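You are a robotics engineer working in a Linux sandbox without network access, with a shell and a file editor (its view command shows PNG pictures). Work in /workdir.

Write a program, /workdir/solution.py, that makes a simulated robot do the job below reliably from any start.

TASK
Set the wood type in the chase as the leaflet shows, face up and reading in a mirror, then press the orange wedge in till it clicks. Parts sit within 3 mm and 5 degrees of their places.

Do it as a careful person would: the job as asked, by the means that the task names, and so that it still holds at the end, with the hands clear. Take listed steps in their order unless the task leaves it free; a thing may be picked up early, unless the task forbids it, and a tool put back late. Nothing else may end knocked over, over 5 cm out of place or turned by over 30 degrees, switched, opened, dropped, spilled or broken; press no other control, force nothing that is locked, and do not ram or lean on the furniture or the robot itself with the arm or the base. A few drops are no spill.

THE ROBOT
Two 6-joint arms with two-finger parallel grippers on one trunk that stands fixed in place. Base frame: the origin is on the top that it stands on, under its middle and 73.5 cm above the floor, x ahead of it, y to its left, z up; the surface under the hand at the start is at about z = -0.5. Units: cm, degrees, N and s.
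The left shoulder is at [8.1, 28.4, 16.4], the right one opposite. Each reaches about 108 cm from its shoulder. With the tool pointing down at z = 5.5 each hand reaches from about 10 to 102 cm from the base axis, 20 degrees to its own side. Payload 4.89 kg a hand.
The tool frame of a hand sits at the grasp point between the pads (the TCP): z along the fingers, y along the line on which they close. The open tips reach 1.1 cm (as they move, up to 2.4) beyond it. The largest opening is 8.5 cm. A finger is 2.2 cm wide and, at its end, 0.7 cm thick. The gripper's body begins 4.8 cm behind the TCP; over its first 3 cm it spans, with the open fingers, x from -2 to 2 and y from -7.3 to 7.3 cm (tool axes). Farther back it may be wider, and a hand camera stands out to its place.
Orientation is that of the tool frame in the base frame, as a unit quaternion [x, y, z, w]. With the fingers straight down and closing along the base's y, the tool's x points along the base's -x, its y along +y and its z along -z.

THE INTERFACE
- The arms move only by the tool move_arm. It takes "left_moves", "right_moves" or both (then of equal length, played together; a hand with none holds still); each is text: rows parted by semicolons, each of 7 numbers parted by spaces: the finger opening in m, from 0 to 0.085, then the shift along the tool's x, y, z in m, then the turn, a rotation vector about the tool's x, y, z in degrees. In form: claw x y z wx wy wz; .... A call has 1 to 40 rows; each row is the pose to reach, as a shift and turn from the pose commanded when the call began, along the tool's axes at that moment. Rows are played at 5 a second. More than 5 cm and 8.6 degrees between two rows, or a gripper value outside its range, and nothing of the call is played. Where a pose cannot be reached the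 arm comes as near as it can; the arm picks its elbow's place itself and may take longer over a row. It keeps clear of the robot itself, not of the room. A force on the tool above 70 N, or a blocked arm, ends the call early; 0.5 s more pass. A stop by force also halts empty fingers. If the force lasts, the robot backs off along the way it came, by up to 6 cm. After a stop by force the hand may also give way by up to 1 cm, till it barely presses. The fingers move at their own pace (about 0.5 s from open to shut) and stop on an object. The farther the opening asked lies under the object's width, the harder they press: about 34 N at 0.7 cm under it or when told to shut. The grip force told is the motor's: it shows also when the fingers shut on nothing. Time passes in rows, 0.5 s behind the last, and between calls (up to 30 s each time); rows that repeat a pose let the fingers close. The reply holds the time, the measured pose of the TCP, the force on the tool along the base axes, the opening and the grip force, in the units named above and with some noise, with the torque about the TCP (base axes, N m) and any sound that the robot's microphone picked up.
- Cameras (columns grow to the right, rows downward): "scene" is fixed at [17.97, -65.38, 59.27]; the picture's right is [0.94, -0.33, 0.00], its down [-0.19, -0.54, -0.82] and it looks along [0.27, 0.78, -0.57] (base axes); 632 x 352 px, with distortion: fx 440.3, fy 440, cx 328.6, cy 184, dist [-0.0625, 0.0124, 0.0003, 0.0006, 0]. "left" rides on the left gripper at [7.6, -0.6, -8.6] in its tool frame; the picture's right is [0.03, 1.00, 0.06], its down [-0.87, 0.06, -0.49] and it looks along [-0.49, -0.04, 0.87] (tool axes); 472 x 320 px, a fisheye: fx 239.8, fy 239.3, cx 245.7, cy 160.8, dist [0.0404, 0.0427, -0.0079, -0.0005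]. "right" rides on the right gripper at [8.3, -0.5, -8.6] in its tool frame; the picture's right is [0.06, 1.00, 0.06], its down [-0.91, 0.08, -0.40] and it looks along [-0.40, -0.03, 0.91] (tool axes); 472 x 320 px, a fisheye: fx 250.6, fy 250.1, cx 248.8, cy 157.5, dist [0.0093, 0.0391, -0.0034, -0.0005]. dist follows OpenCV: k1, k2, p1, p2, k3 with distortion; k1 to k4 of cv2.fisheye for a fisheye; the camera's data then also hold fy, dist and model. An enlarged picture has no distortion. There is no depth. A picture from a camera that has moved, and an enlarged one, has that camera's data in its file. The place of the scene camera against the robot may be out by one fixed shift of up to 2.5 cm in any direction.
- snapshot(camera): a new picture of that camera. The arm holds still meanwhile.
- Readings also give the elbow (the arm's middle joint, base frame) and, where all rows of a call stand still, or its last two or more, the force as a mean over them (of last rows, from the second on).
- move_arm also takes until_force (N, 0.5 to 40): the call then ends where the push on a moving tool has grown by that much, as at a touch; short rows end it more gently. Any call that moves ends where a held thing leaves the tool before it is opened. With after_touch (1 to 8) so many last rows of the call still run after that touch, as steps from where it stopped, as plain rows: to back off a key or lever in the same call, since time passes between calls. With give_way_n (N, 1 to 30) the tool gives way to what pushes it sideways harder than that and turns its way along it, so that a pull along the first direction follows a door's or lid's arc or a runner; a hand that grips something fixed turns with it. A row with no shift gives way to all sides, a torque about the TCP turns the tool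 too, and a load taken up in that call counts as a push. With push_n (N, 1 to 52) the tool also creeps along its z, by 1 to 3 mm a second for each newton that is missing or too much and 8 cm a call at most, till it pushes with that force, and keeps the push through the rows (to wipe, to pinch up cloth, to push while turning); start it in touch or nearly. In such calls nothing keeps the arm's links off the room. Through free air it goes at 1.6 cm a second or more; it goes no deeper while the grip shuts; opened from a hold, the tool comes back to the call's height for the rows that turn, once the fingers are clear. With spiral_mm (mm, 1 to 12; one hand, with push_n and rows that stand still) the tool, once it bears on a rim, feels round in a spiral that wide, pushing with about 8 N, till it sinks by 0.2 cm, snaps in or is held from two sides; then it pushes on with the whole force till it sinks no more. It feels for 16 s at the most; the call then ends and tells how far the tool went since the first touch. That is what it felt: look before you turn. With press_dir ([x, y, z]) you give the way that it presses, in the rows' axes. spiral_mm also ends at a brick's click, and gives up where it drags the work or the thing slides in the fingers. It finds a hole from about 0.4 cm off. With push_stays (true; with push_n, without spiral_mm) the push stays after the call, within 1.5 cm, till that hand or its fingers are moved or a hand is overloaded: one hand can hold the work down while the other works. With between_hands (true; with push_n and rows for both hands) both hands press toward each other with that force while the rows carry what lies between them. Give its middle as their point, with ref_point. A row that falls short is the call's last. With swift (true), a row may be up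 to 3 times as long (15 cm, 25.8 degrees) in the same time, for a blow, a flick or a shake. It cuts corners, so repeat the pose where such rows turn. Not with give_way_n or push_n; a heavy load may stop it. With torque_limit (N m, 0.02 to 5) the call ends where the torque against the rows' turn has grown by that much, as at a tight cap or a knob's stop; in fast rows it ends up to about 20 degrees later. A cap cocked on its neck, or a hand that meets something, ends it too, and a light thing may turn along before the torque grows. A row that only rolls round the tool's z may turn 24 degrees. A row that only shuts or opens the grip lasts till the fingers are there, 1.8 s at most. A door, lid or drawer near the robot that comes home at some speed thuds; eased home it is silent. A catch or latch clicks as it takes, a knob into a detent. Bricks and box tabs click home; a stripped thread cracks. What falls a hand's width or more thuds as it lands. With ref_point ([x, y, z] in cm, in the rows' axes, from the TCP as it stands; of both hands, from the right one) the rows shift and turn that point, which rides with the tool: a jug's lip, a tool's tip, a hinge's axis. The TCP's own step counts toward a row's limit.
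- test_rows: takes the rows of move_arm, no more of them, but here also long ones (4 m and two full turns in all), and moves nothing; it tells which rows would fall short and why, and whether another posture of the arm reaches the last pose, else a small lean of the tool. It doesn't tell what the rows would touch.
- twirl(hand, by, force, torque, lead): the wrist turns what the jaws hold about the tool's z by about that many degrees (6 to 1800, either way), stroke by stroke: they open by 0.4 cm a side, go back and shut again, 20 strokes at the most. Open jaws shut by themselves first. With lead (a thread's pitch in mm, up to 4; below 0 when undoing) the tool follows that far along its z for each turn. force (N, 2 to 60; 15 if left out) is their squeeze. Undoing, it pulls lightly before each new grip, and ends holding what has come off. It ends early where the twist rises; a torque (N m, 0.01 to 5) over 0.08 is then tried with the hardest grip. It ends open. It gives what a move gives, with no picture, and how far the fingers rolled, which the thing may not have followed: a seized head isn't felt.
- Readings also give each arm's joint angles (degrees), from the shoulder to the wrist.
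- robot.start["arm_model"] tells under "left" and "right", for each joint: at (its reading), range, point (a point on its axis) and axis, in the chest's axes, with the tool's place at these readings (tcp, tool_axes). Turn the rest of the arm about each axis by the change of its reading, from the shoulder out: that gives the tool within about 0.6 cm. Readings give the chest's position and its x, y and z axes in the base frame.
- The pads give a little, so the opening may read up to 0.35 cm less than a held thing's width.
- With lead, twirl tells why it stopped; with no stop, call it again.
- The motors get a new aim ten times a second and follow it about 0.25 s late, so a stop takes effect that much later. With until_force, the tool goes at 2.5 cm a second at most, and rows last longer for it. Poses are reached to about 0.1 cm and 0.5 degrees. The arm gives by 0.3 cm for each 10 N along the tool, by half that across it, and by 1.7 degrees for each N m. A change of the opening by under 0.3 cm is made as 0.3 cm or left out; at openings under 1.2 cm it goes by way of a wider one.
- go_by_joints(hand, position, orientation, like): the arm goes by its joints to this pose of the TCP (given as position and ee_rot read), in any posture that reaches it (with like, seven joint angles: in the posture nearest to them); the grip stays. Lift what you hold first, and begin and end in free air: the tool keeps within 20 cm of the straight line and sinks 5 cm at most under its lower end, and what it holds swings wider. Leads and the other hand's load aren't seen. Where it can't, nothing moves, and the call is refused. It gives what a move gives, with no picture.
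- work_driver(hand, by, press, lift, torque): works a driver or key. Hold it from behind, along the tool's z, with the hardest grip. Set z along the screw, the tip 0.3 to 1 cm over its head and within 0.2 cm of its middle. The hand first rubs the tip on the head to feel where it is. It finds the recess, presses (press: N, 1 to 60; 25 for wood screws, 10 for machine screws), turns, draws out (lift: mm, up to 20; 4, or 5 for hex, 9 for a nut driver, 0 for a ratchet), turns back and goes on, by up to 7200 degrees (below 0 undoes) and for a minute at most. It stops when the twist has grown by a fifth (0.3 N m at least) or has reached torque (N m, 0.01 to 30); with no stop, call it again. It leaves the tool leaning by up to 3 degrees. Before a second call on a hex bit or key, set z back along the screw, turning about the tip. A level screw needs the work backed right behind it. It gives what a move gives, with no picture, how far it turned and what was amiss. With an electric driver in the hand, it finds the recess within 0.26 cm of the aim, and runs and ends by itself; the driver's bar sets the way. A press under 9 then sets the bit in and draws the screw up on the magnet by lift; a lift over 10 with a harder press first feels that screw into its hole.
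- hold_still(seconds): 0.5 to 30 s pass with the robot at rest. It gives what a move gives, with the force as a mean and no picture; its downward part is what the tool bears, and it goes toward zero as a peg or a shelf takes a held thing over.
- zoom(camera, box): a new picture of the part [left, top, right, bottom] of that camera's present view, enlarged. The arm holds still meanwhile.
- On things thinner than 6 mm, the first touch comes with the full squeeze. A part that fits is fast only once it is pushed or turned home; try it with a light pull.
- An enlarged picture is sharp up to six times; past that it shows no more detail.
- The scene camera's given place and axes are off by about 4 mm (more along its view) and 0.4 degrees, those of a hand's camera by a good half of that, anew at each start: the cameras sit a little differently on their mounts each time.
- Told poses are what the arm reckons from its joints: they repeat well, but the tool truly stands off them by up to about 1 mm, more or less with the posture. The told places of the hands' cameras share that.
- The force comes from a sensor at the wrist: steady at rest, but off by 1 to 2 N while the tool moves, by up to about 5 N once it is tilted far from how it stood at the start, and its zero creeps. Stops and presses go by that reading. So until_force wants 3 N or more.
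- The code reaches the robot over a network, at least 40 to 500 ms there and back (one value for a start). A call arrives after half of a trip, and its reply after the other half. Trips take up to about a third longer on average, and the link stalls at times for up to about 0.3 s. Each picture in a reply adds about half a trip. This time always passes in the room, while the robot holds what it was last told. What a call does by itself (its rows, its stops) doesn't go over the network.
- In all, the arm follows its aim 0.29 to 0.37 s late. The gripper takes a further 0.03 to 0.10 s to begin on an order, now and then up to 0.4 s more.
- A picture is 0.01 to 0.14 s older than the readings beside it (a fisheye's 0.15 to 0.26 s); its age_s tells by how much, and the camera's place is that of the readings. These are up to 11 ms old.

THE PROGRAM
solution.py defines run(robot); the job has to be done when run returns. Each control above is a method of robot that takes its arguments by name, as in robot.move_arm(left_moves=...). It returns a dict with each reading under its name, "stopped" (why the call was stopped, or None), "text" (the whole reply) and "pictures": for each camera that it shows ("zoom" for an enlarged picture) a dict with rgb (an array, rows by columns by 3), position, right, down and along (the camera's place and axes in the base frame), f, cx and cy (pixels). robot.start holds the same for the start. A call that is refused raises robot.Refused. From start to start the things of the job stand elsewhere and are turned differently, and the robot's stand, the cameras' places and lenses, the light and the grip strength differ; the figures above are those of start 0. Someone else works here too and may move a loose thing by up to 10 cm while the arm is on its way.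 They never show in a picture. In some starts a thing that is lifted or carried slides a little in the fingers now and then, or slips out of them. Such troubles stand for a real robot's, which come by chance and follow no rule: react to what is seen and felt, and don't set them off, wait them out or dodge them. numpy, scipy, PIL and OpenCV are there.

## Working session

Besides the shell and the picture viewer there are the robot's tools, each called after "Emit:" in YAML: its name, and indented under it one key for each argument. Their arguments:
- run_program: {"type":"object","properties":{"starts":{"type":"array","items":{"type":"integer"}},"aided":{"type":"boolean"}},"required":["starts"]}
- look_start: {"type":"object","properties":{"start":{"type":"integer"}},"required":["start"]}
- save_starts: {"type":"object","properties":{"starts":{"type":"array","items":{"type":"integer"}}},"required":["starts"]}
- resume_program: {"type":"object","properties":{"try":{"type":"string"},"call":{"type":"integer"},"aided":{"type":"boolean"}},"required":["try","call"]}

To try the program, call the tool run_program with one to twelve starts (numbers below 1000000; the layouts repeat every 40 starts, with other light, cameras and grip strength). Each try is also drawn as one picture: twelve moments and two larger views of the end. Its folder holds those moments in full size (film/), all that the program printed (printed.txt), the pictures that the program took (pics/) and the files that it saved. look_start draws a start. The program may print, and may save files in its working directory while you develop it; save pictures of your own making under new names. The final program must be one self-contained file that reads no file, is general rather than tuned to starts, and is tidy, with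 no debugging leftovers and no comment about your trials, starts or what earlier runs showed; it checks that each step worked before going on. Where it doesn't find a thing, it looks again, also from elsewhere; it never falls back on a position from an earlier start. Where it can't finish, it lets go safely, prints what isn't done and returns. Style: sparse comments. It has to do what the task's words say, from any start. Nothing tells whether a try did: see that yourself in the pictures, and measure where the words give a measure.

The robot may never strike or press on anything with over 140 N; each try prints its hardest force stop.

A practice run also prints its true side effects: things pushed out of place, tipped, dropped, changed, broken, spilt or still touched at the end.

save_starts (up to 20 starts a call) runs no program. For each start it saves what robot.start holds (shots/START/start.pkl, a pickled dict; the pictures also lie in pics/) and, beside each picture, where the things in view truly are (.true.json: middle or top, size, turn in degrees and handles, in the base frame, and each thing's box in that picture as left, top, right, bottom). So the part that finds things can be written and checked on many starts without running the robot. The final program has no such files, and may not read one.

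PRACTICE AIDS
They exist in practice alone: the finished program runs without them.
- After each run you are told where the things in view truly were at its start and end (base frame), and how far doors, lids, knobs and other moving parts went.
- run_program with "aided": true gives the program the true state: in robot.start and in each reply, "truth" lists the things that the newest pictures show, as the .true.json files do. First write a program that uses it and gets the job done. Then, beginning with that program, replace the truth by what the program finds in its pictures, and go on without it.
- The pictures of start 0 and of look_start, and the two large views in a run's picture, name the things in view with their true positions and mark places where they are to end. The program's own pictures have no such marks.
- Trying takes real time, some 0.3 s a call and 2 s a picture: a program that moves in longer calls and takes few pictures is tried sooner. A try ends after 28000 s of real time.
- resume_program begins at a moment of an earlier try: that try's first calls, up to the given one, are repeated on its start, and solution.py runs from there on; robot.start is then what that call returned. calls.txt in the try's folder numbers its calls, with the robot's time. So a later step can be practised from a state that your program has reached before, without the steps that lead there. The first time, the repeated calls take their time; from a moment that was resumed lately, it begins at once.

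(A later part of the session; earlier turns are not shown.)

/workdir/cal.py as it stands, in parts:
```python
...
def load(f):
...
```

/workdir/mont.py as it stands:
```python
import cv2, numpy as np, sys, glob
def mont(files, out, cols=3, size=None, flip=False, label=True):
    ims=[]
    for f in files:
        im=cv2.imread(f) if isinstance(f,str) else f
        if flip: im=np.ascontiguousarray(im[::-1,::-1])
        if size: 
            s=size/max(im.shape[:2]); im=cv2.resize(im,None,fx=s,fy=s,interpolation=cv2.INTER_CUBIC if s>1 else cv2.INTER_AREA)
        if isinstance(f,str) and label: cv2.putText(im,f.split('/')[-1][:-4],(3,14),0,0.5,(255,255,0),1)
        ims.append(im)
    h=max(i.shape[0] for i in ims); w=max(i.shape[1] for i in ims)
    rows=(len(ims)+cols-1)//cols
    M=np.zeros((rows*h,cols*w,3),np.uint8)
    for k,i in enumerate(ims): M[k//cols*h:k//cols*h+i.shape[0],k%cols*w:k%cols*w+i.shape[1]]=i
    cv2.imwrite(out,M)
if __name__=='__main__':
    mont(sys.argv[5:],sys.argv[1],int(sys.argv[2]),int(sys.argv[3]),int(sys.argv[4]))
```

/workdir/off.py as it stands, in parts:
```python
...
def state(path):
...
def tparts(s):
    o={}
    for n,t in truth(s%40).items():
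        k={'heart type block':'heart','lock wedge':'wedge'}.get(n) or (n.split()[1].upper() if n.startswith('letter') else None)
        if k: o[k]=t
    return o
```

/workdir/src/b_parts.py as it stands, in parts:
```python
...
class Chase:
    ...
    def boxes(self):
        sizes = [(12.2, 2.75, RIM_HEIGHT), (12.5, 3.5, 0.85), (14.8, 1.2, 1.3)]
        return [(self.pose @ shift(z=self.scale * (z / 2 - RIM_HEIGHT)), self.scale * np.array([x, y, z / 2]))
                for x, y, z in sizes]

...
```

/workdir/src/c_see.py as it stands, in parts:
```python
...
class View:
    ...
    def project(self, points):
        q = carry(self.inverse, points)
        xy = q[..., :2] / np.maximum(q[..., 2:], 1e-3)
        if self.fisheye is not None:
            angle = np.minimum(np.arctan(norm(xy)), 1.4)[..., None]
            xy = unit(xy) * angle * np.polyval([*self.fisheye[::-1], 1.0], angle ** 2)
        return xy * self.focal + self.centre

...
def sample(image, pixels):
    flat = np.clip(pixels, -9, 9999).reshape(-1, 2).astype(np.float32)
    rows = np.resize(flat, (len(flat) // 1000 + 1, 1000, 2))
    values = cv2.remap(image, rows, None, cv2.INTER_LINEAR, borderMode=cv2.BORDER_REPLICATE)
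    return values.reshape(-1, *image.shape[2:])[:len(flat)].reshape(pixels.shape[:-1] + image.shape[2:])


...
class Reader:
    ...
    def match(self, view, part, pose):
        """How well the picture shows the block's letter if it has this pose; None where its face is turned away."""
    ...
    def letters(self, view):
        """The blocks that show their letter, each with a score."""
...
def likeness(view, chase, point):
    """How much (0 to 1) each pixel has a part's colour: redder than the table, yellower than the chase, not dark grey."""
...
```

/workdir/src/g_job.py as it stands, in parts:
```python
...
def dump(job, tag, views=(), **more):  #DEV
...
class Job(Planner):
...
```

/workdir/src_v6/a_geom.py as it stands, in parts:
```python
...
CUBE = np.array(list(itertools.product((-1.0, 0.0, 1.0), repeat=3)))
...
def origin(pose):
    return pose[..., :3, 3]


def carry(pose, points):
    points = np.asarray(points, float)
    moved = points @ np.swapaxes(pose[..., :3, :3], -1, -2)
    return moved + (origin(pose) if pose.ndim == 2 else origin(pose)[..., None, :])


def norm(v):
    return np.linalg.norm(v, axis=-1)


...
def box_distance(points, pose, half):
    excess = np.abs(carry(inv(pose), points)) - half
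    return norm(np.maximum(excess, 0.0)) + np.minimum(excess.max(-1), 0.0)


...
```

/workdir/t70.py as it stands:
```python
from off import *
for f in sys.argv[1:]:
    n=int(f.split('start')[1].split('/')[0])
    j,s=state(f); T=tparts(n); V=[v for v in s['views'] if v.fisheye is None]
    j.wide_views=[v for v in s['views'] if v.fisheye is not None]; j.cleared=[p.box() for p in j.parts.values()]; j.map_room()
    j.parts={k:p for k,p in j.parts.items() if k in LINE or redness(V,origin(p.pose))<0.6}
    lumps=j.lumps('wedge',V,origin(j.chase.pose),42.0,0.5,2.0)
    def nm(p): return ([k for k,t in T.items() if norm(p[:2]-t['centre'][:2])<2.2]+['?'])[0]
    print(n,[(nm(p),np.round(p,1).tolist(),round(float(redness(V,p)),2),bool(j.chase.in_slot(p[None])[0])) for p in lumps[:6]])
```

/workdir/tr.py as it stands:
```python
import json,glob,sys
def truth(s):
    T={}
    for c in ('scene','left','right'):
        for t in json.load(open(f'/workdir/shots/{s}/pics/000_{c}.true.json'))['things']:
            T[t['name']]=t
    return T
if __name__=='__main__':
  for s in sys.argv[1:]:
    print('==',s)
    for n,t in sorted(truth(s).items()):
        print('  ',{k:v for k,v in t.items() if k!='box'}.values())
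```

Emit:
run_program:
  starts: [155,156,157,159,311840,427161,583202,654323,719045,802446,918727,246808]

```text
start 155: the program ran to its end; ended at 664 s after 335 calls; force stops 0; side effects: none; picture: runs/035_start155/film.png
truly, at the start (base frame, cm): letter t type block middle [19.2, 10.2, 1.1], turned -58.0 degrees; letter h type block middle [22.9, 23.2, 1.1], turned 41.0 degrees; letter a type block middle [29.3, 32.7, 1.1], turned -166.0 degrees; letter n type block middle [22.6, -4.9, 1.1], turned -6.0 degrees; letter k type block middle [41.6, 15.7, 1.1], turned -112.0 degrees; heart type block middle [45.2, 24.4, 1.1], turned -87.0 degrees; letter y type block middle [28.3, -15.8, 1.1], turned 42.0 degrees; letter o type block middle [20.9, 30.2, 1.1], turned -115.0 degrees; letter u type block middle [40.2, 22.8, 1.1], turned 152.0 degrees; lock wedge middle [21.2, 3.5, 0.7], turned -171.0 degrees; type leaflet middle [58.8, 4.3, 13.6], turned -92.0 degrees; letter e type block middle [38.1, 35.7, 0.9], turned -131.0 degrees; letter l type block middle [36.2, -25.9, 1.1], turned -81.0 degrees; yellow ribbon spool middle [42.8, -35.1, 3.3], turned 69.0 degrees; dispenser cheek middle [27.1, -31.0, 3.8], turned 29.0 degrees
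truly, at the end (base frame, cm): letter t type block middle [28.6, -2.1, 1.9], turned -92.0 degrees; letter h type block middle [28.7, 0.1, 1.9], turned 88.0 degrees; letter a type block middle [28.8, 2.5, 1.9], turned -92.0 degrees; letter n type block middle [28.9, 5.0, 1.9], turned 88.0 degrees; letter k type block middle [29.0, 7.3, 1.9], turned -92.0 degrees; heart type block middle [29.0, 9.9, 1.9], turned -92.0 degrees; letter y type block middle [29.1, 12.5, 1.9], turned -92.0 degrees; letter o type block middle [29.2, 14.8, 1.9], turned 88.0 degrees; letter u type block middle [29.3, 17.2, 1.9], turned -92.0 degrees; lock wedge middle [29.4, 19.3, 1.9], turned 88.0 degrees
The line is set and the wedge has clicked in.

start 156: the program ran to its end; ended at 681 s after 353 calls; force stops 0; side effects: none; picture: runs/035_start156/film.png
truly, at the start (base frame, cm): letter t type block middle [36.7, 21.4, 0.8], turned -173.0 degrees; letter h type block middle [24.2, 19.5, 0.8], turned 9.0 degrees; letter a type block middle [43.7, 39.6, 0.8], turned -152.0 degrees; letter n type block middle [24.0, 32.6, 0.8], turned 101.0 degrees; letter k type block middle [29.7, 77.1, 0.8], turned 35.0 degrees; heart type block middle [47.4, 29.5, 0.8], turned -80.0 degrees; letter y type block middle [42.5, 60.3, 0.8], turned -76.0 degrees; letter o type block middle [28.5, 39.8, 0.8], turned -17.0 degrees; letter u type block middle [41.7, 24.9, 0.8], turned -22.0 degrees; lock wedge middle [38.7, 76.5, 0.5], turned 8.0 degrees; yellow ribbon spool middle [33.1, -2.2, 2.9], turned 103.0 degrees; blue ribbon spool middle [34.3, -7.4, 3.2], turned 103.0 degrees; letter l type block middle [37.1, 8.1, 0.9], turned -130.0 degrees; red ribbon spool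 middle [35.6, -12.9, 2.9], turned 103.0 degrees; spool rest middle [34.4, -7.8, 0.5], turned -77.0 degrees; dispenser cheek middle [24.6, 5.8, 3.7], turned 16.0 degrees
truly, at the end (base frame, cm): letter t type block middle [32.3, 31.4, 1.6], turned -103.0 degrees; letter h type block middle [32.8, 33.4, 1.6], turned -103.0 degrees; letter a type block middle [33.3, 35.6, 1.6], turned -103.0 degrees; letter n type block middle [33.8, 37.7, 1.6], turned -103.0 degrees; letter k type block middle [34.3, 39.8, 1.6], turned -103.0 degrees; heart type block middle [34.9, 42.1, 1.6], turned -103.0 degrees; letter y type block middle [35.4, 44.4, 1.6], turned -103.0 degrees; letter o type block middle [35.9, 46.5, 1.6], turned 77.0 degrees; letter u type block middle [36.4, 48.7, 1.6], turned -103.0 degrees; lock wedge middle [36.8, 50.5, 1.6], turned 77.0 degrees
The line is set and the wedge has clicked in.

start 157: the program ran to its end; ended at 591 s after 348 calls; force stops 0; side effects: none; picture: runs/035_start157/film.png
truly, at the start (base frame, cm): letter t type block middle [35.2, 12.6, 0.3], turned -172.0 degrees; letter h type block middle [29.6, -11.7, 0.3], turned 66.0 degrees; letter a type block middle [40.2, 31.7, 0.3], turned 5.0 degrees; letter n type block middle [44.4, 4.7, 0.3], turned 46.0 degrees; letter k type block middle [34.1, -3.5, 0.3], turned 135.0 degrees; heart type block middle [43.1, 16.7, 0.3], turned 123.0 degrees; letter y type block middle [6.8, 24.8, 0.3], turned 34.0 degrees; letter o type block middle [10.5, 12.0, 0.3], turned 145.0 degrees; letter u type block middle [30.5, 25.3, 0.3], turned -133.0 degrees; lock wedge middle [40.3, -0.1, 0.0], turned -166.0 degrees; letter e type block middle [24.7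, 44.5, 0.4], turned -125.0 degrees; type leaflet middle [58.4, 21.5, 12.1], turned -79.0 degrees; letter l type block middle [37.1, -13.0, 0.1], turned -88.0 degrees; dispenser cheek middle [39.6, -22.5, 3.2], turned 21.0 degrees; dispenser cheek middle [34.5, -24.5, 3.2], turned 21.0 degrees; slotted rack middle [37.1, -23.5, 0.0], turned -69.0 degrees
truly, at the end (base frame, cm): letter t type block middle [28.8, 6.1, 1.0], turned -80.0 degrees; letter h type block middle [28.5, 8.1, 1.0], turned -80.0 degrees; letter a type block middle [28.2, 10.1, 1.0], turned -80.0 degrees; letter n type block middle [27.8, 12.2, 1.0], turned -80.0 degrees; letter k type block middle [27.5, 14.2, 1.0], turned -80.0 degrees; heart type block middle [27.1, 16.4, 1.0], turned -80.0 degrees; letter y type block middle [26.7, 18.7, 1.0], turned -80.0 degrees; letter o type block middle [26.4, 20.7, 1.0], turned -80.0 degrees; letter u type block middle [26.0, 22.7, 1.0], turned -80.0 degrees; lock wedge middle [25.8, 24.5, 1.0], turned 100.0 degrees
The line is set and the wedge has clicked in.

start 159: the program ran to its end; ended at 1678 s after 831 calls; force stops 0; side effects: none; picture: runs/035_start159/film.png
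truly, at the start (base frame, cm): letter t type block middle [19.0, 4.7, 0.3], turned -124.0 degrees; letter h type block middle [13.6, 7.0, 0.3], turned 68.0 degrees; letter a type block middle [27.6, 22.3, 0.3], turned -97.0 degrees; letter n type block middle [23.6, -11.8, 0.3], turned 3.0 degrees; letter k type block middle [41.7, 27.3, 0.3], turned 10.0 degrees; heart type block middle [13.7, 20.0, 0.3], turned -125.0 degrees; letter y type block middle [15.3, -9.1, 0.3], turned 106.0 degrees; letter o type block middle [37.3, 12.1, 0.3], turned 31.0 degrees; letter u type block middle [37.1, -3.4, 0.3], turned -153.0 degrees; lock wedge middle [23.0, 12.5, 0.0], turned 91.0 degrees; type leaflet middle [58.9, 2.4, 11.8], turned -98.0 degrees; letter e type block middle [35.9, 36.0, 0.3], turned -80.0 degrees; letter l type block middle [34.8, -20.0, 0.2], turned -121.0 degrees; yellow ribbon spool middle [40.4, -40.9, 3.0], turned 83.0 degrees
truly, at the end (base frame, cm): letter t type block middle [19.0, 4.7, 0.3], turned -124.0 degrees; letter h type block middle [13.6, 7.0, 0.3], turned 68.0 degrees; letter a type block middle [27.6, 22.3, 0.3], turned -97.0 degrees; letter n type block middle [23.6, -11.8, 0.3], turned 3.0 degrees; letter k type block middle [41.7, 27.3, 0.3], turned 10.0 degrees; heart type block middle [13.7, 20.0, 0.3], turned -125.0 degrees; letter y type block middle [15.3, -9.1, 0.3], turned 106.0 degrees; letter o type block middle [37.3, 12.1, 0.3], turned 31.0 degrees; letter u type block middle [37.1, -3.4, 0.3], turned -153.0 degrees; lock wedge middle [23.0, 12.5, 0.0], turned 91.0 degrees
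Not done: the wedge block was not found. Not set: T, H, A, N, K, heart, Y, O, U, wedge.

start 311840: the program ran to its end; ended at 564 s after 340 calls; force stops 0; side effects: none; picture: runs/035_start311840/film.png
truly, at the start (base frame, cm): letter t type block middle [18.0, 9.9, 0.7], turned 50.0 degrees; letter h type block middle [20.0, 1.0, 0.7], turned -100.0 degrees; letter a type block middle [30.5, 28.2, 0.7], turned -50.0 degrees; letter n type block middle [34.4, -16.6, 0.7], turned 19.0 degrees; letter k type block middle [36.4, -5.6, 0.7], turned 14.0 degrees; heart type block middle [28.3, -15.8, 0.7], turned 62.0 degrees; letter y type block middle [26.9, 21.3, 0.7], turned -56.0 degrees; letter o type block middle [19.5, 22.8, 0.7], turned -113.0 degrees; letter u type block middle [45.3, -16.1, 0.7], turned 36.0 degrees; lock wedge middle [43.6, 14.4, 0.3], turned -39.0 degrees; letter e type block middle [40.3, 30.1, 0.7], turned -54.0 degrees; type leaflet middle [61.7, 0.0, 11.8], turned -87.0 degrees; letter l type block middle [41.3, -27.3, 0.6], turned -107.0 degrees; yellow ribbon spool middle [35.2, -33.7, 3.5], turned 119.0 degrees; blue ribbon spool middle [37.8, -38.3, 3.3], turned -61.0 degrees; red ribbon spool middle [40.6, -43.2, 3.2], turned -61.0 degrees
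truly, at the end (base frame, cm): letter t type block middle [29.8, -6.8, 1.5], turned -91.0 degrees; letter h type block middle [29.9, -4.7, 1.5], turned 89.0 degrees; letter a type block middle [29.9, -2.5, 1.5], turned -91.0 degrees; letter n type block middle [30.0, -0.2, 1.5], turned -91.0 degrees; letter k type block middle [30.0, 2.0, 1.5], turned -91.0 degrees; heart type block middle [30.1, 4.5, 1.5], turned -91.0 degrees; letter y type block middle [30.1, 6.9, 1.5], turned -91.0 degrees; letter o type block middle [30.2, 9.1, 1.5], turned 89.0 degrees; letter u type block middle [30.2, 11.4, 1.5], turned -91.0 degrees; lock wedge middle [30.3, 13.3, 1.4], turned -92.0 degrees
The line is set and the wedge has clicked in.

start 427161: the program ran to its end; ended at 1075 s after 541 calls; force stops 0; side effects: none; picture: runs/035_start427161/film.png
truly, at the start (base frame, cm): letter t type block middle [24.8, 30.3, 0.1], turned 73.0 degrees; letter h type block middle [22.3, -8.9, 0.1], turned 130.0 degrees; letter a type block middle [15.3, 13.0, 0.1], turned -55.0 degrees; letter n type block middle [18.0, -6.4, 0.1], turned 130.0 degrees; letter k type block middle [41.4, -2.2, 0.1], turned 22.0 degrees; heart type block middle [39.7, -14.3, 0.1], turned -143.0 degrees; letter y type block middle [11.9, 17.3, 0.1], turned -122.0 degrees; letter o type block middle [11.7, -7.4, 0.1], turned 72.0 degrees; letter u type block middle [21.6, 40.4, 0.1], turned -156.0 degrees; lock wedge middle [31.2, 18.4, -0.2], turned -48.0 degrees; letter e type block middle [32.9, 38.7, 0.3], turned -74.0 degrees; type leaflet middle [56.8, -5.2, 12.5], turned -85.0 degrees
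truly, at the end (base frame, cm): letter t type block middle [25.8, -3.4, 0.9], turned -88.0 degrees; letter h type block middle [25.7, -1.4, 0.9], turned 92.0 degrees; letter a type block middle [25.6, 0.7, 0.9], turned -88.0 degrees; letter n type block middle [25.5, 2.8, 0.9], turned -88.0 degrees; letter k type block middle [25.4, 4.8, 0.9], turned -88.0 degrees; heart type block middle [25.4, 7.1, 0.9], turned -88.0 degrees; letter y type block middle [25.3, 9.3, 0.9], turned -88.0 degrees; letter o type block middle [25.2, 11.4, 0.9], turned -88.0 degrees; letter u type block middle [25.1, 13.4, 0.9], turned -88.0 degrees; lock wedge middle [25.1, 15.2, 0.9], turned -88.0 degrees
The T block needs another try: it left the fingers.
The Y block needs another try: it left the fingers.
The line is set and the wedge has clicked in.

start 583202: the program ran to its end; ended at 621 s after 352 calls; force stops 0; side effects: none; picture: runs/035_start583202/film.png
truly, at the start (base frame, cm): letter t type block middle [33.2, 12.6, 0.8], turned 7.0 degrees; letter h type block middle [37.9, 6.7, 0.8], turned -115.0 degrees; letter a type block middle [22.0, -11.8, 0.8], turned 111.0 degrees; letter n type block middle [35.3, 29.6, 0.8], turned -34.0 degrees; letter k type block middle [44.0, 1.8, 0.8], turned -4.0 degrees; heart type block middle [36.0, -3.0, 0.8], turned 51.0 degrees; letter y type block middle [39.1, -10.1, 0.8], turned -86.0 degrees; letter o type block middle [32.3, 20.1, 0.8], turned 175.0 degrees; letter u type block middle [28.8, -10.6, 0.8], turned -145.0 degrees; lock wedge middle [31.8, -15.8, 0.4], turned -29.0 degrees; yellow ribbon spool middle [49.6, -29.7, 3.1], turned -104.0 degrees; blue ribbon spool middle [48.1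, -35.5, 2.9], turned 76.0 degrees; type leaflet middle [60.0, 12.1, 13.8], turned -82.0 degrees; dispenser cheek middle [36.2, -31.0, 3.1], turned -45.0 degrees; letter l type block middle [41.7, -15.6, 1.1], turned -83.0 degrees; spool rest middle [48.0, -35.9, 0.5], turned -104.0 degrees
truly, at the end (base frame, cm): letter t type block middle [29.8, -2.7, 1.7], turned -82.0 degrees; letter h type block middle [29.6, -0.5, 1.7], turned 98.0 degrees; letter a type block middle [29.2, 1.9, 1.7], turned -82.0 degrees; letter n type block middle [28.9, 4.3, 1.7], turned 98.0 degrees; letter k type block middle [28.6, 6.7, 1.7], turned -82.0 degrees; heart type block middle [28.3, 9.3, 1.7], turned -82.0 degrees; letter y type block middle [27.9, 11.8, 1.7], turned -82.0 degrees; letter o type block middle [27.6, 14.2, 1.7], turned -82.0 degrees; letter u type block middle [27.3, 16.6, 1.7], turned -82.0 degrees; lock wedge middle [27.0, 18.7, 1.7], turned -82.0 degrees
The Y block needs another try: it was not gripped.
The Y block needs another try: it was not where it had been.
The line is set and the wedge has clicked in.

start 654323: the program ran to its end; ended at 688 s after 373 calls; force stops 0; side effects: none; picture: runs/035_start654323/film.png
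truly, at the start (base frame, cm): letter t type block middle [21.1, -16.9, 0.6], turned 141.0 degrees; letter h type block middle [35.9, 11.4, 0.6], turned 135.0 degrees; letter a type block middle [29.4, -4.4, 0.6], turned 16.0 degrees; letter n type block middle [10.3, -10.6, 0.6], turned -163.0 degrees; letter k type block middle [10.5, 19.5, 0.6], turned -121.0 degrees; letter y type block middle [29.7, 8.5, 0.6], turned -78.0 degrees; letter o type block middle [26.4, -12.3, 0.6], turned -158.0 degrees; letter u type block middle [29.9, 31.2, 0.6], turned -86.0 degrees; lock wedge middle [15.1, -2.1, 0.3], turned 94.0 degrees; type leaflet middle [52.3, 5.3, 12.2], turned -81.0 degrees; letter e type block middle [25.5, 36.2, 0.7], turned -69.0 degrees; letter l type block middle [36.1, -23.4, 0.4], turned -63.0 degrees
truly, at the end (base frame, cm): letter t type block middle [21.9, -4.8, 1.4], turned -80.0 degrees; letter h type block middle [21.6, -2.7, 1.4], turned -80.0 degrees; letter a type block middle [21.2, -0.5, 1.4], turned -80.0 degrees; letter n type block middle [20.8, 1.7, 1.4], turned 100.0 degrees; letter k type block middle [20.4, 3.9, 1.4], turned -80.0 degrees; heart type block middle [20.0, 6.3, 1.4], turned -80.0 degrees; letter y type block middle [19.6, 8.6, 1.4], turned -80.0 degrees; letter o type block middle [19.2, 10.8, 1.4], turned 100.0 degrees; letter u type block middle [18.8, 13.0, 1.4], turned -80.0 degrees; lock wedge middle [18.5, 14.9, 1.4], turned -80.0 degrees
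The line is set and the wedge has clicked in.

start 719045: the program ran to its end; ended at 737 s after 393 calls; force stops 0; side effects: none; picture: runs/035_start719045/film.png
truly, at the start (base frame, cm): letter t type block middle [17.0, -18.8, 0.3], turned 107.0 degrees; letter h type block middle [21.4, -10.2, 0.3], turned -109.0 degrees; letter a type block middle [31.0, 28.6, 0.3], turned 27.0 degrees; letter n type block middle [12.2, 4.5, 0.3], turned -170.0 degrees; letter k type block middle [10.6, 24.8, 0.3], turned -70.0 degrees; heart type block middle [32.1, 7.8, 0.3], turned -149.0 degrees; letter y type block middle [31.7, 19.6, 0.3], turned 132.0 degrees; letter o type block middle [35.3, 0.3, 0.3], turned -53.0 degrees; letter u type block middle [24.9, 21.3, 0.3], turned -15.0 degrees; lock wedge middle [26.2, -10.7, -0.1], turned 140.0 degrees; type leaflet middle [49.0, 20.4, 12.8], turned -75.0 degrees; letter e type block middle [18.9, 33.7, 0.0], turned 142.0 degrees; letter l type block middle [30.7, -15.7, 0.2], turned -26.0 degrees; yellow ribbon spool middle [43.2, -29.3, 2.5], turned -67.0 degrees; dispenser cheek middle [30.9, -26.4, 2.6], turned 29.0 degrees; slotted rack middle [28.8, -27.5, -0.2], turned -61.0 degrees
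truly, at the end (base frame, cm): letter t type block middle [22.9, -1.5, 1.2], turned -75.0 degrees; letter h type block middle [22.4, 0.6, 1.2], turned 105.0 degrees; letter a type block middle [21.7, 2.9, 1.2], turned -75.0 degrees; letter n type block middle [21.1, 5.2, 1.2], turned -75.0 degrees; letter k type block middle [20.5, 7.4, 1.2], turned -75.0 degrees; heart type block middle [19.9, 9.9, 1.2], turned -75.0 degrees; letter y type block middle [19.2, 12.3, 1.2], turned -75.0 degrees; letter o type block middle [18.7, 14.6, 1.2], turned 105.0 degrees; letter u type block middle [18.1, 16.8, 1.2], turned -75.0 degrees; lock wedge middle [17.6, 18.8, 1.1], turned 105.0 degrees
The heart block needs another try: it left the fingers.
The heart block needs another try: it was not gripped.
The heart block needs another try: it was not where it had been.
The line is set and the wedge has clicked in.

start 802446: the program ran to its end; ended at 820 s after 450 calls; force stops 0; side effects: none; picture: runs/035_start802446/film.png
truly, at the start (base frame, cm): letter t type block middle [37.2, 57.6, 0.2], turned -170.0 degrees; letter h type block middle [31.7, 72.7, 0.2], turned 29.0 degrees; letter a type block middle [28.3, 17.6, 0.2], turned 134.0 degrees; letter n type block middle [44.9, 55.1, 0.2], turned -100.0 degrees; letter k type block middle [45.6, 30.5, 0.2], turned 123.0 degrees; heart type block middle [24.0, 42.2, 0.2], turned -87.0 degrees; letter y type block middle [28.4, 36.9, 0.2], turned 172.0 degrees; letter o type block middle [17.4, 25.9, 0.2], turned -99.0 degrees; letter u type block middle [40.1, 41.9, 0.2], turned -106.0 degrees; lock wedge middle [45.2, 49.9, -0.2], turned -29.0 degrees; yellow ribbon spool middle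 [35.5, 0.4, 2.6], turned 90.0 degrees; blue ribbon spool middle [35.5, -5.6, 2.8], turned 90.0 degrees; letter l type block middle [37.2, 7.4, 0.2], turned -109.0 degrees; red ribbon spool middle [35.4, -12.1, 2.7], turned 90.0 degrees; spool rest middle [35.5, -6.1, 0.0], turned -90.0 degrees; dispenser leaflet middle [48.3, -32.3, 13.3], turned -105.0 degrees
truly, at the end (base frame, cm): letter t type block middle [31.6, 29.2, 1.0], turned -105.0 degrees; letter h type block middle [32.2, 31.2, 1.0], turned -105.0 degrees; letter a type block middle [32.7, 33.4, 1.0], turned -105.0 degrees; letter n type block middle [33.3, 35.6, 1.0], turned 75.0 degrees; letter k type block middle [33.9, 37.7, 1.0], turned -105.0 degrees; heart type block middle [34.4, 40.0, 1.0], turned -105.0 degrees; letter y type block middle [35.0, 42.3, 1.0], turned -105.0 degrees; letter o type block middle [35.6, 44.4, 1.0], turned 75.0 degrees; letter u type block middle [36.2, 46.5, 1.0], turned -105.0 degrees; lock wedge middle [36.7, 48.4, 1.0], turned -105.0 degrees
The wedge block needs another try: it left the fingers.
The line is set and the wedge has clicked in.

start 918727: the program ran to its end; ended at 673 s after 369 calls; force stops 0; side effects: none; picture: runs/035_start918727/film.png
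truly, at the start (base frame, cm): letter t type block middle [36.2, 39.8, 0.5], turned -76.0 degrees; letter h type block middle [42.7, 6.4, 0.5], turned -145.0 degrees; letter a type block middle [39.3, -9.9, 0.5], turned -161.0 degrees; letter n type block middle [33.8, 11.5, 0.5], turned -31.0 degrees; letter k type block middle [20.3, -0.9, 0.5], turned 48.0 degrees; heart type block middle [38.5, -17.5, 0.5], turned 141.0 degrees; letter y type block middle [21.0, 10.5, 0.5], turned -5.0 degrees; letter o type block middle [46.7, 22.7, 0.5], turned 142.0 degrees; letter u type block middle [46.6, 32.6, 0.5], turned -150.0 degrees; lock wedge middle [23.4, -13.2, 0.2], turned -97.0 degrees; type leaflet middle [57.6, -2.5, 12.6], turned -87.0 degrees; letter e type block middle [36.1, 26.4, 0.5], turned -119.0 degrees; letter l type block middle [34.7, -22.5, 0.5], turned -126.0 degrees; yellow ribbon spool middle [44.4, -36.1, 2.7], turned 64.0 degrees
truly, at the end (base frame, cm): letter t type block middle [28.1, -7.2, 1.3], turned -87.0 degrees; letter h type block middle [27.9, -5.2, 1.3], turned 93.0 degrees; letter a type block middle [27.8, -2.9, 1.3], turned -87.0 degrees; letter n type block middle [27.7, -0.7, 1.3], turned 93.0 degrees; letter k type block middle [27.5, 1.5, 1.3], turned -87.0 degrees; heart type block middle [27.4, 3.9, 1.3], turned -87.0 degrees; letter y type block middle [27.3, 6.2, 1.3], turned -87.0 degrees; letter o type block middle [27.2, 8.4, 1.3], turned 93.0 degrees; letter u type block middle [27.0, 10.6, 1.3], turned -87.0 degrees; lock wedge middle [26.9, 12.6, 1.3], turned -86.0 degrees
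The wedge block needs another try: it was not gripped.
The wedge block needs another try: it was not where it had been.
The line is set and the wedge has clicked in.

start 246808: the program ran to its end; ended at 617 s after 350 calls; force stops 0; side effects: none; picture: runs/035_start246808/film.png
truly, at the start (base frame, cm): letter t type block middle [17.1, 14.4, 0.2], turned 165.0 degrees; letter h type block middle [23.2, 28.3, 0.2], turned -39.0 degrees; letter a type block middle [45.8, 6.5, 0.2], turned 82.0 degrees; letter n type block middle [20.3, -24.8, 0.2], turned -153.0 degrees; letter k type block middle [42.2, 13.9, 0.2], turned 124.0 degrees; heart type block middle [36.9, 26.7, 0.2], turned 153.0 degrees; letter y type block middle [24.6, -3.6, 0.2], turned 68.0 degrees; letter o type block middle [40.2, -0.5, 0.2], turned -16.0 degrees; letter u type block middle [39.9, 42.4, 0.2], turned 62.0 degrees; lock wedge middle [26.0, 13.5, -0.1], turned 156.0 degrees; type leaflet middle [63.3, 3.7, 12.3], turned -101.0 degrees; letter e type block middle [45.2, 31.6, 0.2], turned -146.0 degrees; letter l type block middle [37.4, -25.6, 0.3], turned -84.0 degrees; yellow ribbon spool middle [38.2, -34.5, 2.5], turned 70.0 degrees; blue ribbon spool middle [36.3, -39.7, 2.9], turned 70.0 degrees
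truly, at the end (base frame, cm): letter t type block middle [30.9, -3.2, 1.0], turned -98.0 degrees; letter h type block middle [31.2, -1.1, 1.0], turned 82.0 degrees; letter a type block middle [31.5, 1.0, 1.0], turned -98.0 degrees; letter n type block middle [31.9, 3.2, 1.0], turned -98.0 degrees; letter k type block middle [32.2, 5.4, 1.0], turned -98.0 degrees; heart type block middle [32.5, 7.7, 1.0], turned -98.0 degrees; letter y type block middle [32.9, 10.0, 1.0], turned -98.0 degrees; letter o type block middle [33.2, 12.2, 1.0], turned 82.0 degrees; letter u type block middle [33.5, 14.3, 1.0], turned -98.0 degrees; lock wedge middle [33.8, 16.2, 1.0], turned 82.0 degrees
The line is set and the wedge has clicked in.
```

```bash
cd /workdir && md5sum solution.py && ls runs | tail -14 && ls runs/035_start159 && ls runs/035_start159/pics | wc -l && cat cal.py && sed -n 1,5p runs/035_start159/calls.txt | cut -c1-200
```

```text
2683ca2bd2b2c3768fbcc743589dac31  solution.py
034_start252
034_start272
035_start155
035_start156
035_start157
035_start159
035_start246808
035_start311840
035_start427161
035_start583202
035_start654323
035_start719045
035_start802446
035_start918727
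calls.txt
film
film.png
pics
printed.txt
solution.py
430
from off import *
import os,re
def pic(path,side):
    d=json.load(open(path[:-4]+'.json')); d['rgb']=cv2.imread(path)[...,::-1]; return View(d,side)
def gather(d):
    j,s=state(glob.glob(d+'/*stock.pkl')[0]); L=open(d+'/log.txt').read().splitlines()
    c=[l for l in L if l.startswith('calibrated')][0]; w=c.split(); side=w[1]; nv=int(w[2]); no=int(re.search(r'\] (\d) \[',c).group(1))
    floor=j.chase.pose[2,3]-SLOT_DEPTH*j.chase.scale
    fs=sorted(glob.glob(d+'/pics/*.png'),key=lambda f:int(os.path.basename(f).split('_')[0]))[3:]
    groups=[]
    for f in fs:
        if 'zoom' not in f: groups.append([f])
        else: groups[-1].append(f)
    nw=sum(v.fisheye is not None for v in s['views']); groups=groups[:nw]
    def sd(f): return 'left' if 'left' in os.path.basename(f) else 'right'
    first=[g for g in groups[:-1] if len(g)==5]
    rest=groups[-1][4+(not first):]; first=(first or groups[-1:])[-1]
    oth={'left':'right','right':'left'}[side]
    def raw(f,side):
        dd=json.load(open(f[:-4]+'.json')); dd['png']=np.fromfile(f,np.uint8); dd['side']=side; return dd
    return dict(wide=raw(first[0],sd(first[0])),zoom=raw(first[4],sd(first[0])),others=[raw(f,oth) for f in rest[:no]],views=[raw(f,side) for f in rest[no:no+nv]],floor=floor,chase=j.chase.__dict__,brackets={a.side:a.bracket for a in j.arms},corr={a.side:a.correction for a in j.arms},side=side,support=float(w[3]))
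def load(f):
    c=pickle.load(open(f,'rb'))
    def v(d):
        x=View(dict(d,rgb=cv2.imdecode(d['png'],1)[...,::-1]),d['side'])
        pose=x.told@inv(c['brackets'][d['side']])
        if x.fisheye is None: x.screens=[(pose @ shift(0, side * (8.5 / 2 + 1.0), tip_depth(8.5) - 3.5), np.array([1.2, 1.04, 3.6])) for side in (1,-1)]
        return x
    for k in('wide','zoom'): c[k]=v(c[k])
    for k in('views','others'): c[k]=[v(d) for d in c[k]]
    c['chase']=mk(Chase,c['chase']); return c
def zoom_of(d,call):
    z=[int(l.split()[0]) for l in open(d+'/calls.txt') if 'zoom' in l]
    return sorted(glob.glob(d+'/pics/*zoom.png'),key=lambda f:int(os.path.basename(f).split('_')[0]))[z.index(call)]
1 1.6 s move_arm
2 3.2 s move_arm
3 3.3 s test_rows
4 3.4 s test_rows
5 7.7 s move_arm
```

View /workdir/runs/035_start159/film.png

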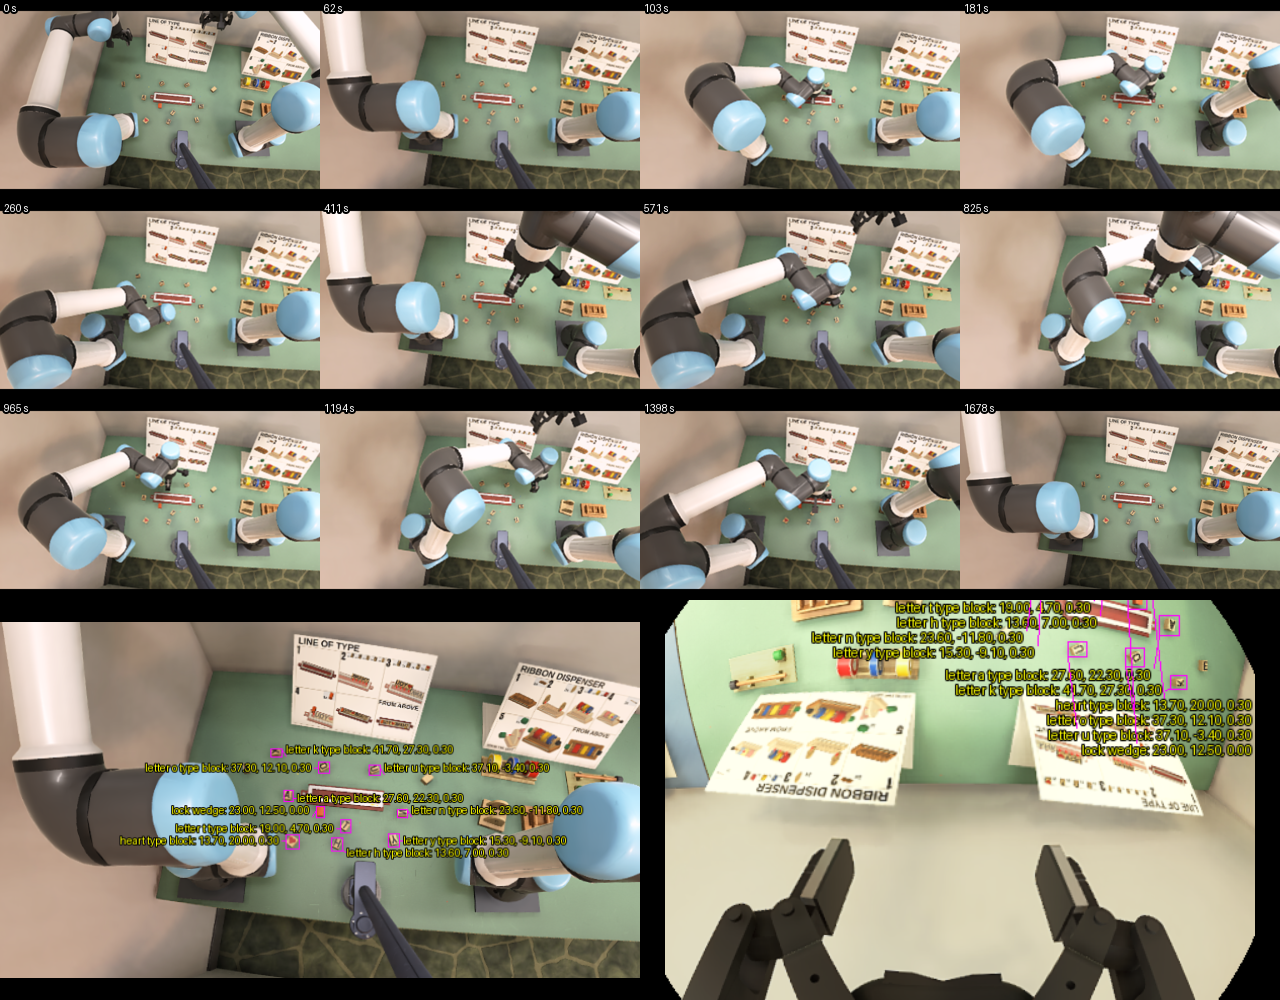

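```bash
cd /workdir && cp solution.py keep/final_v6.py && cat > x5.py <<'E'


_examine = Job.examine
def examine(self, name, spot):
    self.count = getattr(self, 'count', 0) + 1
    if self.count > 14:
        raise RuntimeError('enough')
    return _examine(self, name, spot)
Job.examine = examine
E
./build.sh src/f_plan.py src/g_job.py x5.py
```

```text
1811 solution.py
```

Emit:
run_program:
  starts: [159]

```text
start 159: the program ran to its end; ended at 662 s after 339 calls; force stops 0; side effects: none; picture: runs/036_start159/film.png
truly, at the start (base frame, cm): letter t type block middle [19.0, 4.7, 0.3], turned -124.0 degrees; letter h type block middle [13.6, 7.0, 0.3], turned 68.0 degrees; letter a type block middle [27.6, 22.3, 0.3], turned -97.0 degrees; letter n type block middle [23.6, -11.8, 0.3], turned 3.0 degrees; letter k type block middle [41.7, 27.3, 0.3], turned 10.0 degrees; heart type block middle [13.7, 20.0, 0.3], turned -125.0 degrees; letter y type block middle [15.3, -9.1, 0.3], turned 106.0 degrees; letter o type block middle [37.3, 12.1, 0.3], turned 31.0 degrees; letter u type block middle [37.1, -3.4, 0.3], turned -153.0 degrees; lock wedge middle [23.0, 12.5, 0.0], turned 91.0 degrees; type leaflet middle [58.9, 2.4, 11.8], turned -98.0 degrees; letter e type block middle [35.9, 36.0, 0.3], turned -80.0 degrees; letter l type block middle [34.8, -20.0, 0.2], turned -121.0 degrees; yellow ribbon spool middle [40.4, -40.9, 3.0], turned 83.0 degrees
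truly, at the end (base frame, cm): letter t type block middle [19.0, 4.7, 0.3], turned -124.0 degrees; letter h type block middle [13.6, 7.0, 0.3], turned 68.0 degrees; letter a type block middle [27.6, 22.3, 0.3], turned -97.0 degrees; letter n type block middle [23.6, -11.8, 0.3], turned 3.0 degrees; letter k type block middle [41.7, 27.3, 0.3], turned 10.0 degrees; heart type block middle [13.7, 20.0, 0.3], turned -125.0 degrees; letter y type block middle [15.3, -9.1, 0.3], turned 106.0 degrees; letter o type block middle [37.3, 12.1, 0.3], turned 31.0 degrees; letter u type block middle [37.1, -3.4, 0.3], turned -153.0 degrees; lock wedge middle [23.0, 12.5, 0.0], turned 91.0 degrees
Not done: enough. Not set: T, H, A, N, K, heart, Y, O, U, wedge.
```

```bash
cd /workdir && cp keep/final_v6.py solution.py; grep -v "vetoed\|circle" runs/036_start159/log.txt | cut -c1-420; python3 t70.py runs/036_start159/01_stock.pkl; mkdir -p keep/159 && cp runs/036_start159/*.pkl keep/159/
```

```text
chase left 0.82 1.0 [28.29, 5.44, 1.3] 0.91
arrow -85.4
seen {'H': (0.86, 14.1, 7.5), 'K': (0.86, 42.0, 27.4), 'O': (0.83, 37.6, 12.3), 'A': (0.81, 28.0, 22.6), 'L': (0.69, 24.3, 13.9), 'N': (0.78, 24.0, -11.3), 'E': (0.82, 36.3, 35.9), 'heart': (0.92, 13.9, 19.9), 'T': (0.91, 19.2, 4.7), 'Y': (0.89, 15.5, -9.0), 'U': (0.8, 37.2, -3.5)}
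touch 0.02 [-0.1, 0.2, 0.1] vision 0.53
arrow 310.15
calibrated left 6 1.0 [27.98, 4.97, 0.94] -93.24 0.9247 table -0.72 [-0.15, -0.29, -0.27, -0.25, 0.12, -0.1] 4 [0.05, 0.01, 0.03, 0.07, 0.07, -0.27]
seen {'K': (0.84, 42.0, 27.2), 'A': (0.84, 27.8, 22.3), 'O': (0.84, 37.6, 12.0), 'L': (0.68, 24.1, 13.6), 'N': (0.77, 23.9, -11.8), 'E': (0.81, 36.2, 35.9), 'H': (0.85, 13.4, 7.2), 'heart': (0.92, 13.6, 20.1), 'T': (0.9, 18.9, 4.8), 'Y': (0.9, 15.3, -9.1), 'U': (0.8, 37.2, -3.4)}
wedge lumps [[27.98, 6.47, 0.53], [27.98, 2.97, 0.53], [22.48, 11.97, 0.03]]
 examine wedge [27.98, 6.47, 0.53] 0.34 0.78 [24.75, 8.91, 4.04] 0.88 up [-0.24, 0.01, 0.97]
 examine wedge [27.98, 2.97, 0.53] 0.42
 examine wedge [22.48, 11.97, 0.03] 0.95
search wedge None
NOROUTE left [6.65, 25.38, 5.12] [12.2, 27.21, 6.11]
 examine wedge [9.79, 34.72, 3.48] 0.26 0.87 [10.97, 36.37, 3.55] 0.11 up [-0.85, -0.18, 0.5]
 examine wedge [18.19, 39.92, 4.28] 0.2 0.66 [15.39, 42.05, 0.56] 0.24 up [0.74, 0.04, -0.67]
 examine wedge [15.42, -10.39, 2.28] 0.26 0.72 [15.23, -9.45, 1.6] 0.34 up [0.65, 0.06, -0.76]
 examine wedge [14.62, -34.39, 0.28] 0.37 0.77 [12.03, -31.65, 4.25] 0.17 up [0.91, 0.11, -0.4]
 examine wedge [9.42, -33.59, 0.28] 0.44 0.84 [12.56, -34.11, 0.27] 0.21 up [-0.03, 0.59, -0.8]
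 examine wedge [13.97, 19.54, 2.28] 0.28 0.74 [13.64, 20.11, 1.77] 1.26 up [-0.93, 0.32, -0.18]
 examine wedge [22.77, 11.94, 0.28] 0.95
 examine wedge [26.37, 15.14, 1.88] 0.4 0.8 [23.75, 12.03, 0.36] 0.98 up [0.21, -0.04, 0.98]
 examine wedge [22.84, 7.58, 4.28] 0.27 0.75 [25.16, 10.01, 1.48] 0.81 up [-0.06, 0.04, -1.0]
 examine wedge [24.84, 7.58, 1.48] 0.34
Traceback (most recent call last):
  File "solution.py", line 1796, in run
    job.work()
    ~~~~~~~~^^
  File "solution.py", line 1774, in work
    self.find_wedge()
    ~~~~~~~~~~~~~~~^^
  File "solution.py", line 1461, in find_wedge
    self.search('wedge')
    ~~~~~~~~~~~^^^^^^^^^
  File "solution.py", line 1450, in search
    any(self.examine(name, spot) for spot in spots)
    ~~~^^^^^^^^^^^^^^^^^^^^^^^^^^^^^^^^^^^^^^^^^^^^
  File "solution.py", line 1450, in <genexpr>
    any(self.examine(name, spot) for spot in spots)
        ~~~~~~~~~~~~^^^^^^^^^^^^
  File "solution.py", line 1809, in examine
    raise RuntimeError('enough')
RuntimeError: enough

159 [('?', [28.0, 6.5, 0.5], 0.81, True), ('?', [28.0, 3.0, 0.5], 0.8, True), ('wedge', [22.5, 12.0, 0.0], 0.72, False), ('L', [34.5, -19.5, 0.0], 0.3, False), ('?', [27.5, -2.0, 0.5], 0.65, True), ('?', [54.0, 9.0, 0.5], 0.28, False)]
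```

```bash
cd /workdir && mkdir -p stock2 && for d in runs/03[2-6]_start*; do f=$(ls $d/*_stock.pkl 2>/dev/null | head -1); [ -n "$f" ] && cp $f stock2/${d##*start}.pkl; done; ls stock2 | wc -l; cat > t71.py <<'E'
from off import *
rows=[]
for f in sorted(glob.glob('stock*/*.pkl'))[int(sys.argv[1])::2]:
    n=int(f.split('/')[1][:-4]); j,s=state(f); T=tparts(n); V=[v for v in s['views'] if v.fisheye is None]
    for k,v in enumerate(V):
        for p in j.reader.letters(v):
            o=origin(p.pose)
            if box_distance(o,*j.chase.boxes()[0])<0.5: continue
            d,name=min((norm(o[:2]-t['centre'][:2]),nm) for nm,t in T.items())
            col=float(sample(likeness(v,j.chase,o),v.project(carry(p.pose,CUBE*p.half*0.8))).mean())
            kept=p.name in j.parts and norm(origin(j.parts[p.name].pose)-o)<0.01
            rows.append((n,k,p.name,p.score,j.reader.match(v,p,p.pose),name,d,col,kept,o,p.name in T))
pickle.dump(rows,open(f'/tmp/rd{sys.argv[1]}.pkl','wb'))
E
(time python3 t71.py 0) 2>&1 | tail -3 & python3 t71.py 1; wait; python3 - <<'E'
import pickle,numpy as np
R=pickle.load(open('/tmp/rd0.pkl','rb'))+pickle.load(open('/tmp/rd1.pkl','rb'))
real=[r for r in R if r[5]==r[2] and r[6]<1.2]; fake=[r for r in R if not(r[5]==r[2] and r[6]<1.2)]
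print(len(real),len(fake))
for tag,S in(('real line kept',[r for r in real if r[8] and r[2] not in 'EL']),('real spare kept',[r for r in real if r[8] and r[2] in 'EL']),('real all',real)):
    print(tag,len(S),'score',np.percentile([r[3] for r in S],[0,1,5,25,50]).round(2),'col',np.percentile([r[7] for r in S],[0,1,5,25,50]).round(2))
for r in sorted(fake,key=lambda r:(-r[8],-r[3]))[:60]: print(r[0],r[1],r[2],round(r[3],2),round(r[4] or 0,2),'near',r[5],round(r[6],1),'col',round(r[7],2),'KEPT'*bool(r[8]),np.round(r[9][:2],1),'' if r[10] else 'no truth')
E
```

```text
37
real	6m3.347s
user	6m2.619s
sys	0m0.870s
3843 560
real line kept 389 score [0.67 0.72 0.78 0.83 0.86] col [0.36 0.76 0.96 1.   1.  ]
real spare kept 61 score [0.69 0.71 0.74 0.78 0.81] col [0.1  0.33 0.89 1.   1.  ]
real all 3843 score [0.64 0.65 0.68 0.74 0.79] col [0.06 0.58 0.87 0.99 1.  ]Traceback (most recent call last):
  File "<stdin>", line 7, in <module>
  File "<stdin>", line 7, in <lambda>
TypeError: The numpy boolean negative, the `-` operator, is not supported, use the `~` operator or the logical_not function instead.
```

```bash
cd /workdir && python3 - <<'E'
import pickle,numpy as np
R=pickle.load(open('/tmp/rd0.pkl','rb'))+pickle.load(open('/tmp/rd1.pkl','rb'))
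real=[r for r in R if r[5]==r[2] and r[6]<1.2]; fake=[r for r in R if not(r[5]==r[2] and r[6]<1.2)]
def show(r): print(r[0],r[1],r[2],round(r[3],2),round(r[4] or 0,2),'near',r[5],round(r[6],1),'col',round(r[7],2),'KEPT'*bool(r[8]),np.round(r[9][:2],1),'' if r[10] else 'no truth')
for r in sorted([r for r in fake if r[8]],key=lambda r:-r[3]): show(r)
ph=[r for r in fake if r[6]>1.2 and r[10]]
print('phantoms',len(ph),np.percentile([r[3] for r in ph],[0,25,50,75,95,100]).round(2),np.percentile([r[7] for r in ph],[0,25,50,75,95,100]).round(2))
import collections; print(collections.Counter(r[2] for r in ph))
for r in sorted(ph,key=lambda r:-r[3])[:12]: show(r)
print('misreads',collections.Counter((r[2],r[5]) for r in fake if r[6]<1.2).most_common())
print('low col'); 
for r in sorted(real,key=lambda r:r[7])[:12]: show(r)
E
```

```text
152 7 L 0.87 0.89 near wedge 16.7 col 1.0 KEPT [ 44.7 -19.6] no truth
32 7 L 0.87 0.89 near wedge 16.7 col 1.0 KEPT [ 44.7 -19.6] no truth
232 7 L 0.87 0.88 near wedge 16.9 col 1.0 KEPT [ 44.8 -19.6] no truth
140 1 E 0.85 0.93 near N 16.1 col 1.0 KEPT [29.7 43.3] no truth
12 4 L 0.84 0.92 near T 9.1 col 1.0 KEPT [35.7 25.7] no truth
212 4 L 0.84 0.91 near T 9.1 col 1.0 KEPT [35.8 25.8] no truth
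192 1 E 0.84 0.86 near A 8.8 col 1.0 KEPT [24.5 33.3] no truth
232 1 E 0.83 0.85 near A 8.7 col 1.0 KEPT [24.5 33.2] no truth
10 10 L 0.82 0.92 near heart 6.8 col 1.0 KEPT [ 34.7 -17.1] no truth
20 11 E 0.82 0.89 near N 16.1 col 1.0 KEPT [29.9 43.3] no truth
252 9 L 0.82 0.81 near T 9.2 col 0.98 KEPT [35.7 26. ] no truth
32 4 E 0.82 0.89 near A 8.9 col 1.0 KEPT [24.4 33.3] no truth
272 4 E 0.82 0.85 near A 8.8 col 1.0 KEPT [24.5 33.2] no truth
192 7 L 0.81 0.88 near wedge 16.8 col 1.0 KEPT [ 44.8 -19.6] no truth
272 7 L 0.81 0.84 near wedge 16.7 col 1.0 KEPT [ 44.6 -19.7] no truth
172 8 E 0.78 0.78 near heart 11.4 col 0.98 KEPT [57.6 80.4] no truth
18 8 E 0.77 0.85 near wedge 12.3 col 1.0 KEPT [43.6 76.5] no truth
142 1 E 0.77 0.89 near wedge 8.7 col 1.0 KEPT [42.7 37.5] no truth
143 4 E 0.72 0.68 near H 13.1 col 1.0 KEPT [25.8 31.4] no truth
31 7 E 0.71 0.68 near O 9.0 col 1.0 KEPT [46.7 79.8] no truth
204 7 L 0.66 0.69 near L 16.7 col 1.0 KEPT [ 28.  -19.6] 
phantoms 397 [0.64 0.65 0.66 0.68 0.73 0.92] [0. 1. 1. 1. 1. 1.]
Counter({'heart': 327, 'L': 34, 'T': 13, 'Y': 12, 'O': 4, 'U': 3, 'A': 1, 'H': 1, 'K': 1, 'E': 1})
24 0 heart 0.92 0.92 near heart 1.4 col 0.99  [ 12.1 -13. ] 
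24 3 heart 0.91 0.88 near heart 1.3 col 0.99  [ 12.4 -13.2] 
133 8 heart 0.87 0.91 near heart 1.3 col 1.0  [22.  29.9] 
141 8 K 0.8 0.91 near K 1.3 col 0.96  [18.5 29.1] 
141 11 E 0.8 0.87 near E 1.3 col 0.98  [32.5 43.8] 
29 6 heart 0.79 0.71 near L 35.4 col 1.0  [ 34.2 -52.7] 
138 6 heart 0.79 0.29 near Y 13.8 col 1.0  [56.3 34.5] 
141 8 O 0.79 0.85 near O 1.2 col 1.0  [31.5 31.5] 
158 17 heart 0.76 0.44 near L 17.8 col 1.0  [38.8 -6.4] 
28 9 heart 0.76 0.77 near L 30.2 col 1.0  [ 24.  -62.8] 
131 6 heart 0.76 0.74 near U 19.5 col 1.0  [ 43.  -30.6] 
5 3 T 0.76 0.76 near T 1.2 col 0.95  [ 16.2 -19.7] 
misreads [(('L', 'wedge'), 4), (('heart', 'A'), 1), (('T', 'U'), 1), (('heart', 'wedge'), 1), (('T', 'Y'), 1), (('Y', 'A'), 1), (('heart', 'N'), 1)]
low col
8 11 O 0.68 0.77 near O 0.1 col 0.06  [40.1 -0.5] 
8 9 L 0.75 0.64 near L 0.2 col 0.1 KEPT [ 37.3 -25.7] 
4 3 Y 0.68 0.79 near Y 0.3 col 0.15  [40.1 22. ] 
3 9 Y 0.7 0.76 near Y 0.0 col 0.17  [29.7  8.5] 
159 5 A 0.7 0.83 near A 0.2 col 0.18  [27.8 22.3] 
11 5 Y 0.8 0.83 near Y 0.4 col 0.22  [36.2 38.1] 
20 3 T 0.69 0.73 near T 0.2 col 0.22  [ 27.8 -11.7] 
25 5 H 0.67 0.72 near H 0.2 col 0.23  [20.4 21.5] 
8 3 T 0.71 0.83 near T 0.2 col 0.24  [16.9 14.3] 
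3 9 T 0.79 0.73 near T 0.1 col 0.24  [ 21.2 -16.8] 
8 11 T 0.75 0.84 near T 0.1 col 0.27  [17.  14.4] 
11 3 K 0.76 0.76 near K 0.0 col 0.34  [30.7 11.1] 
```

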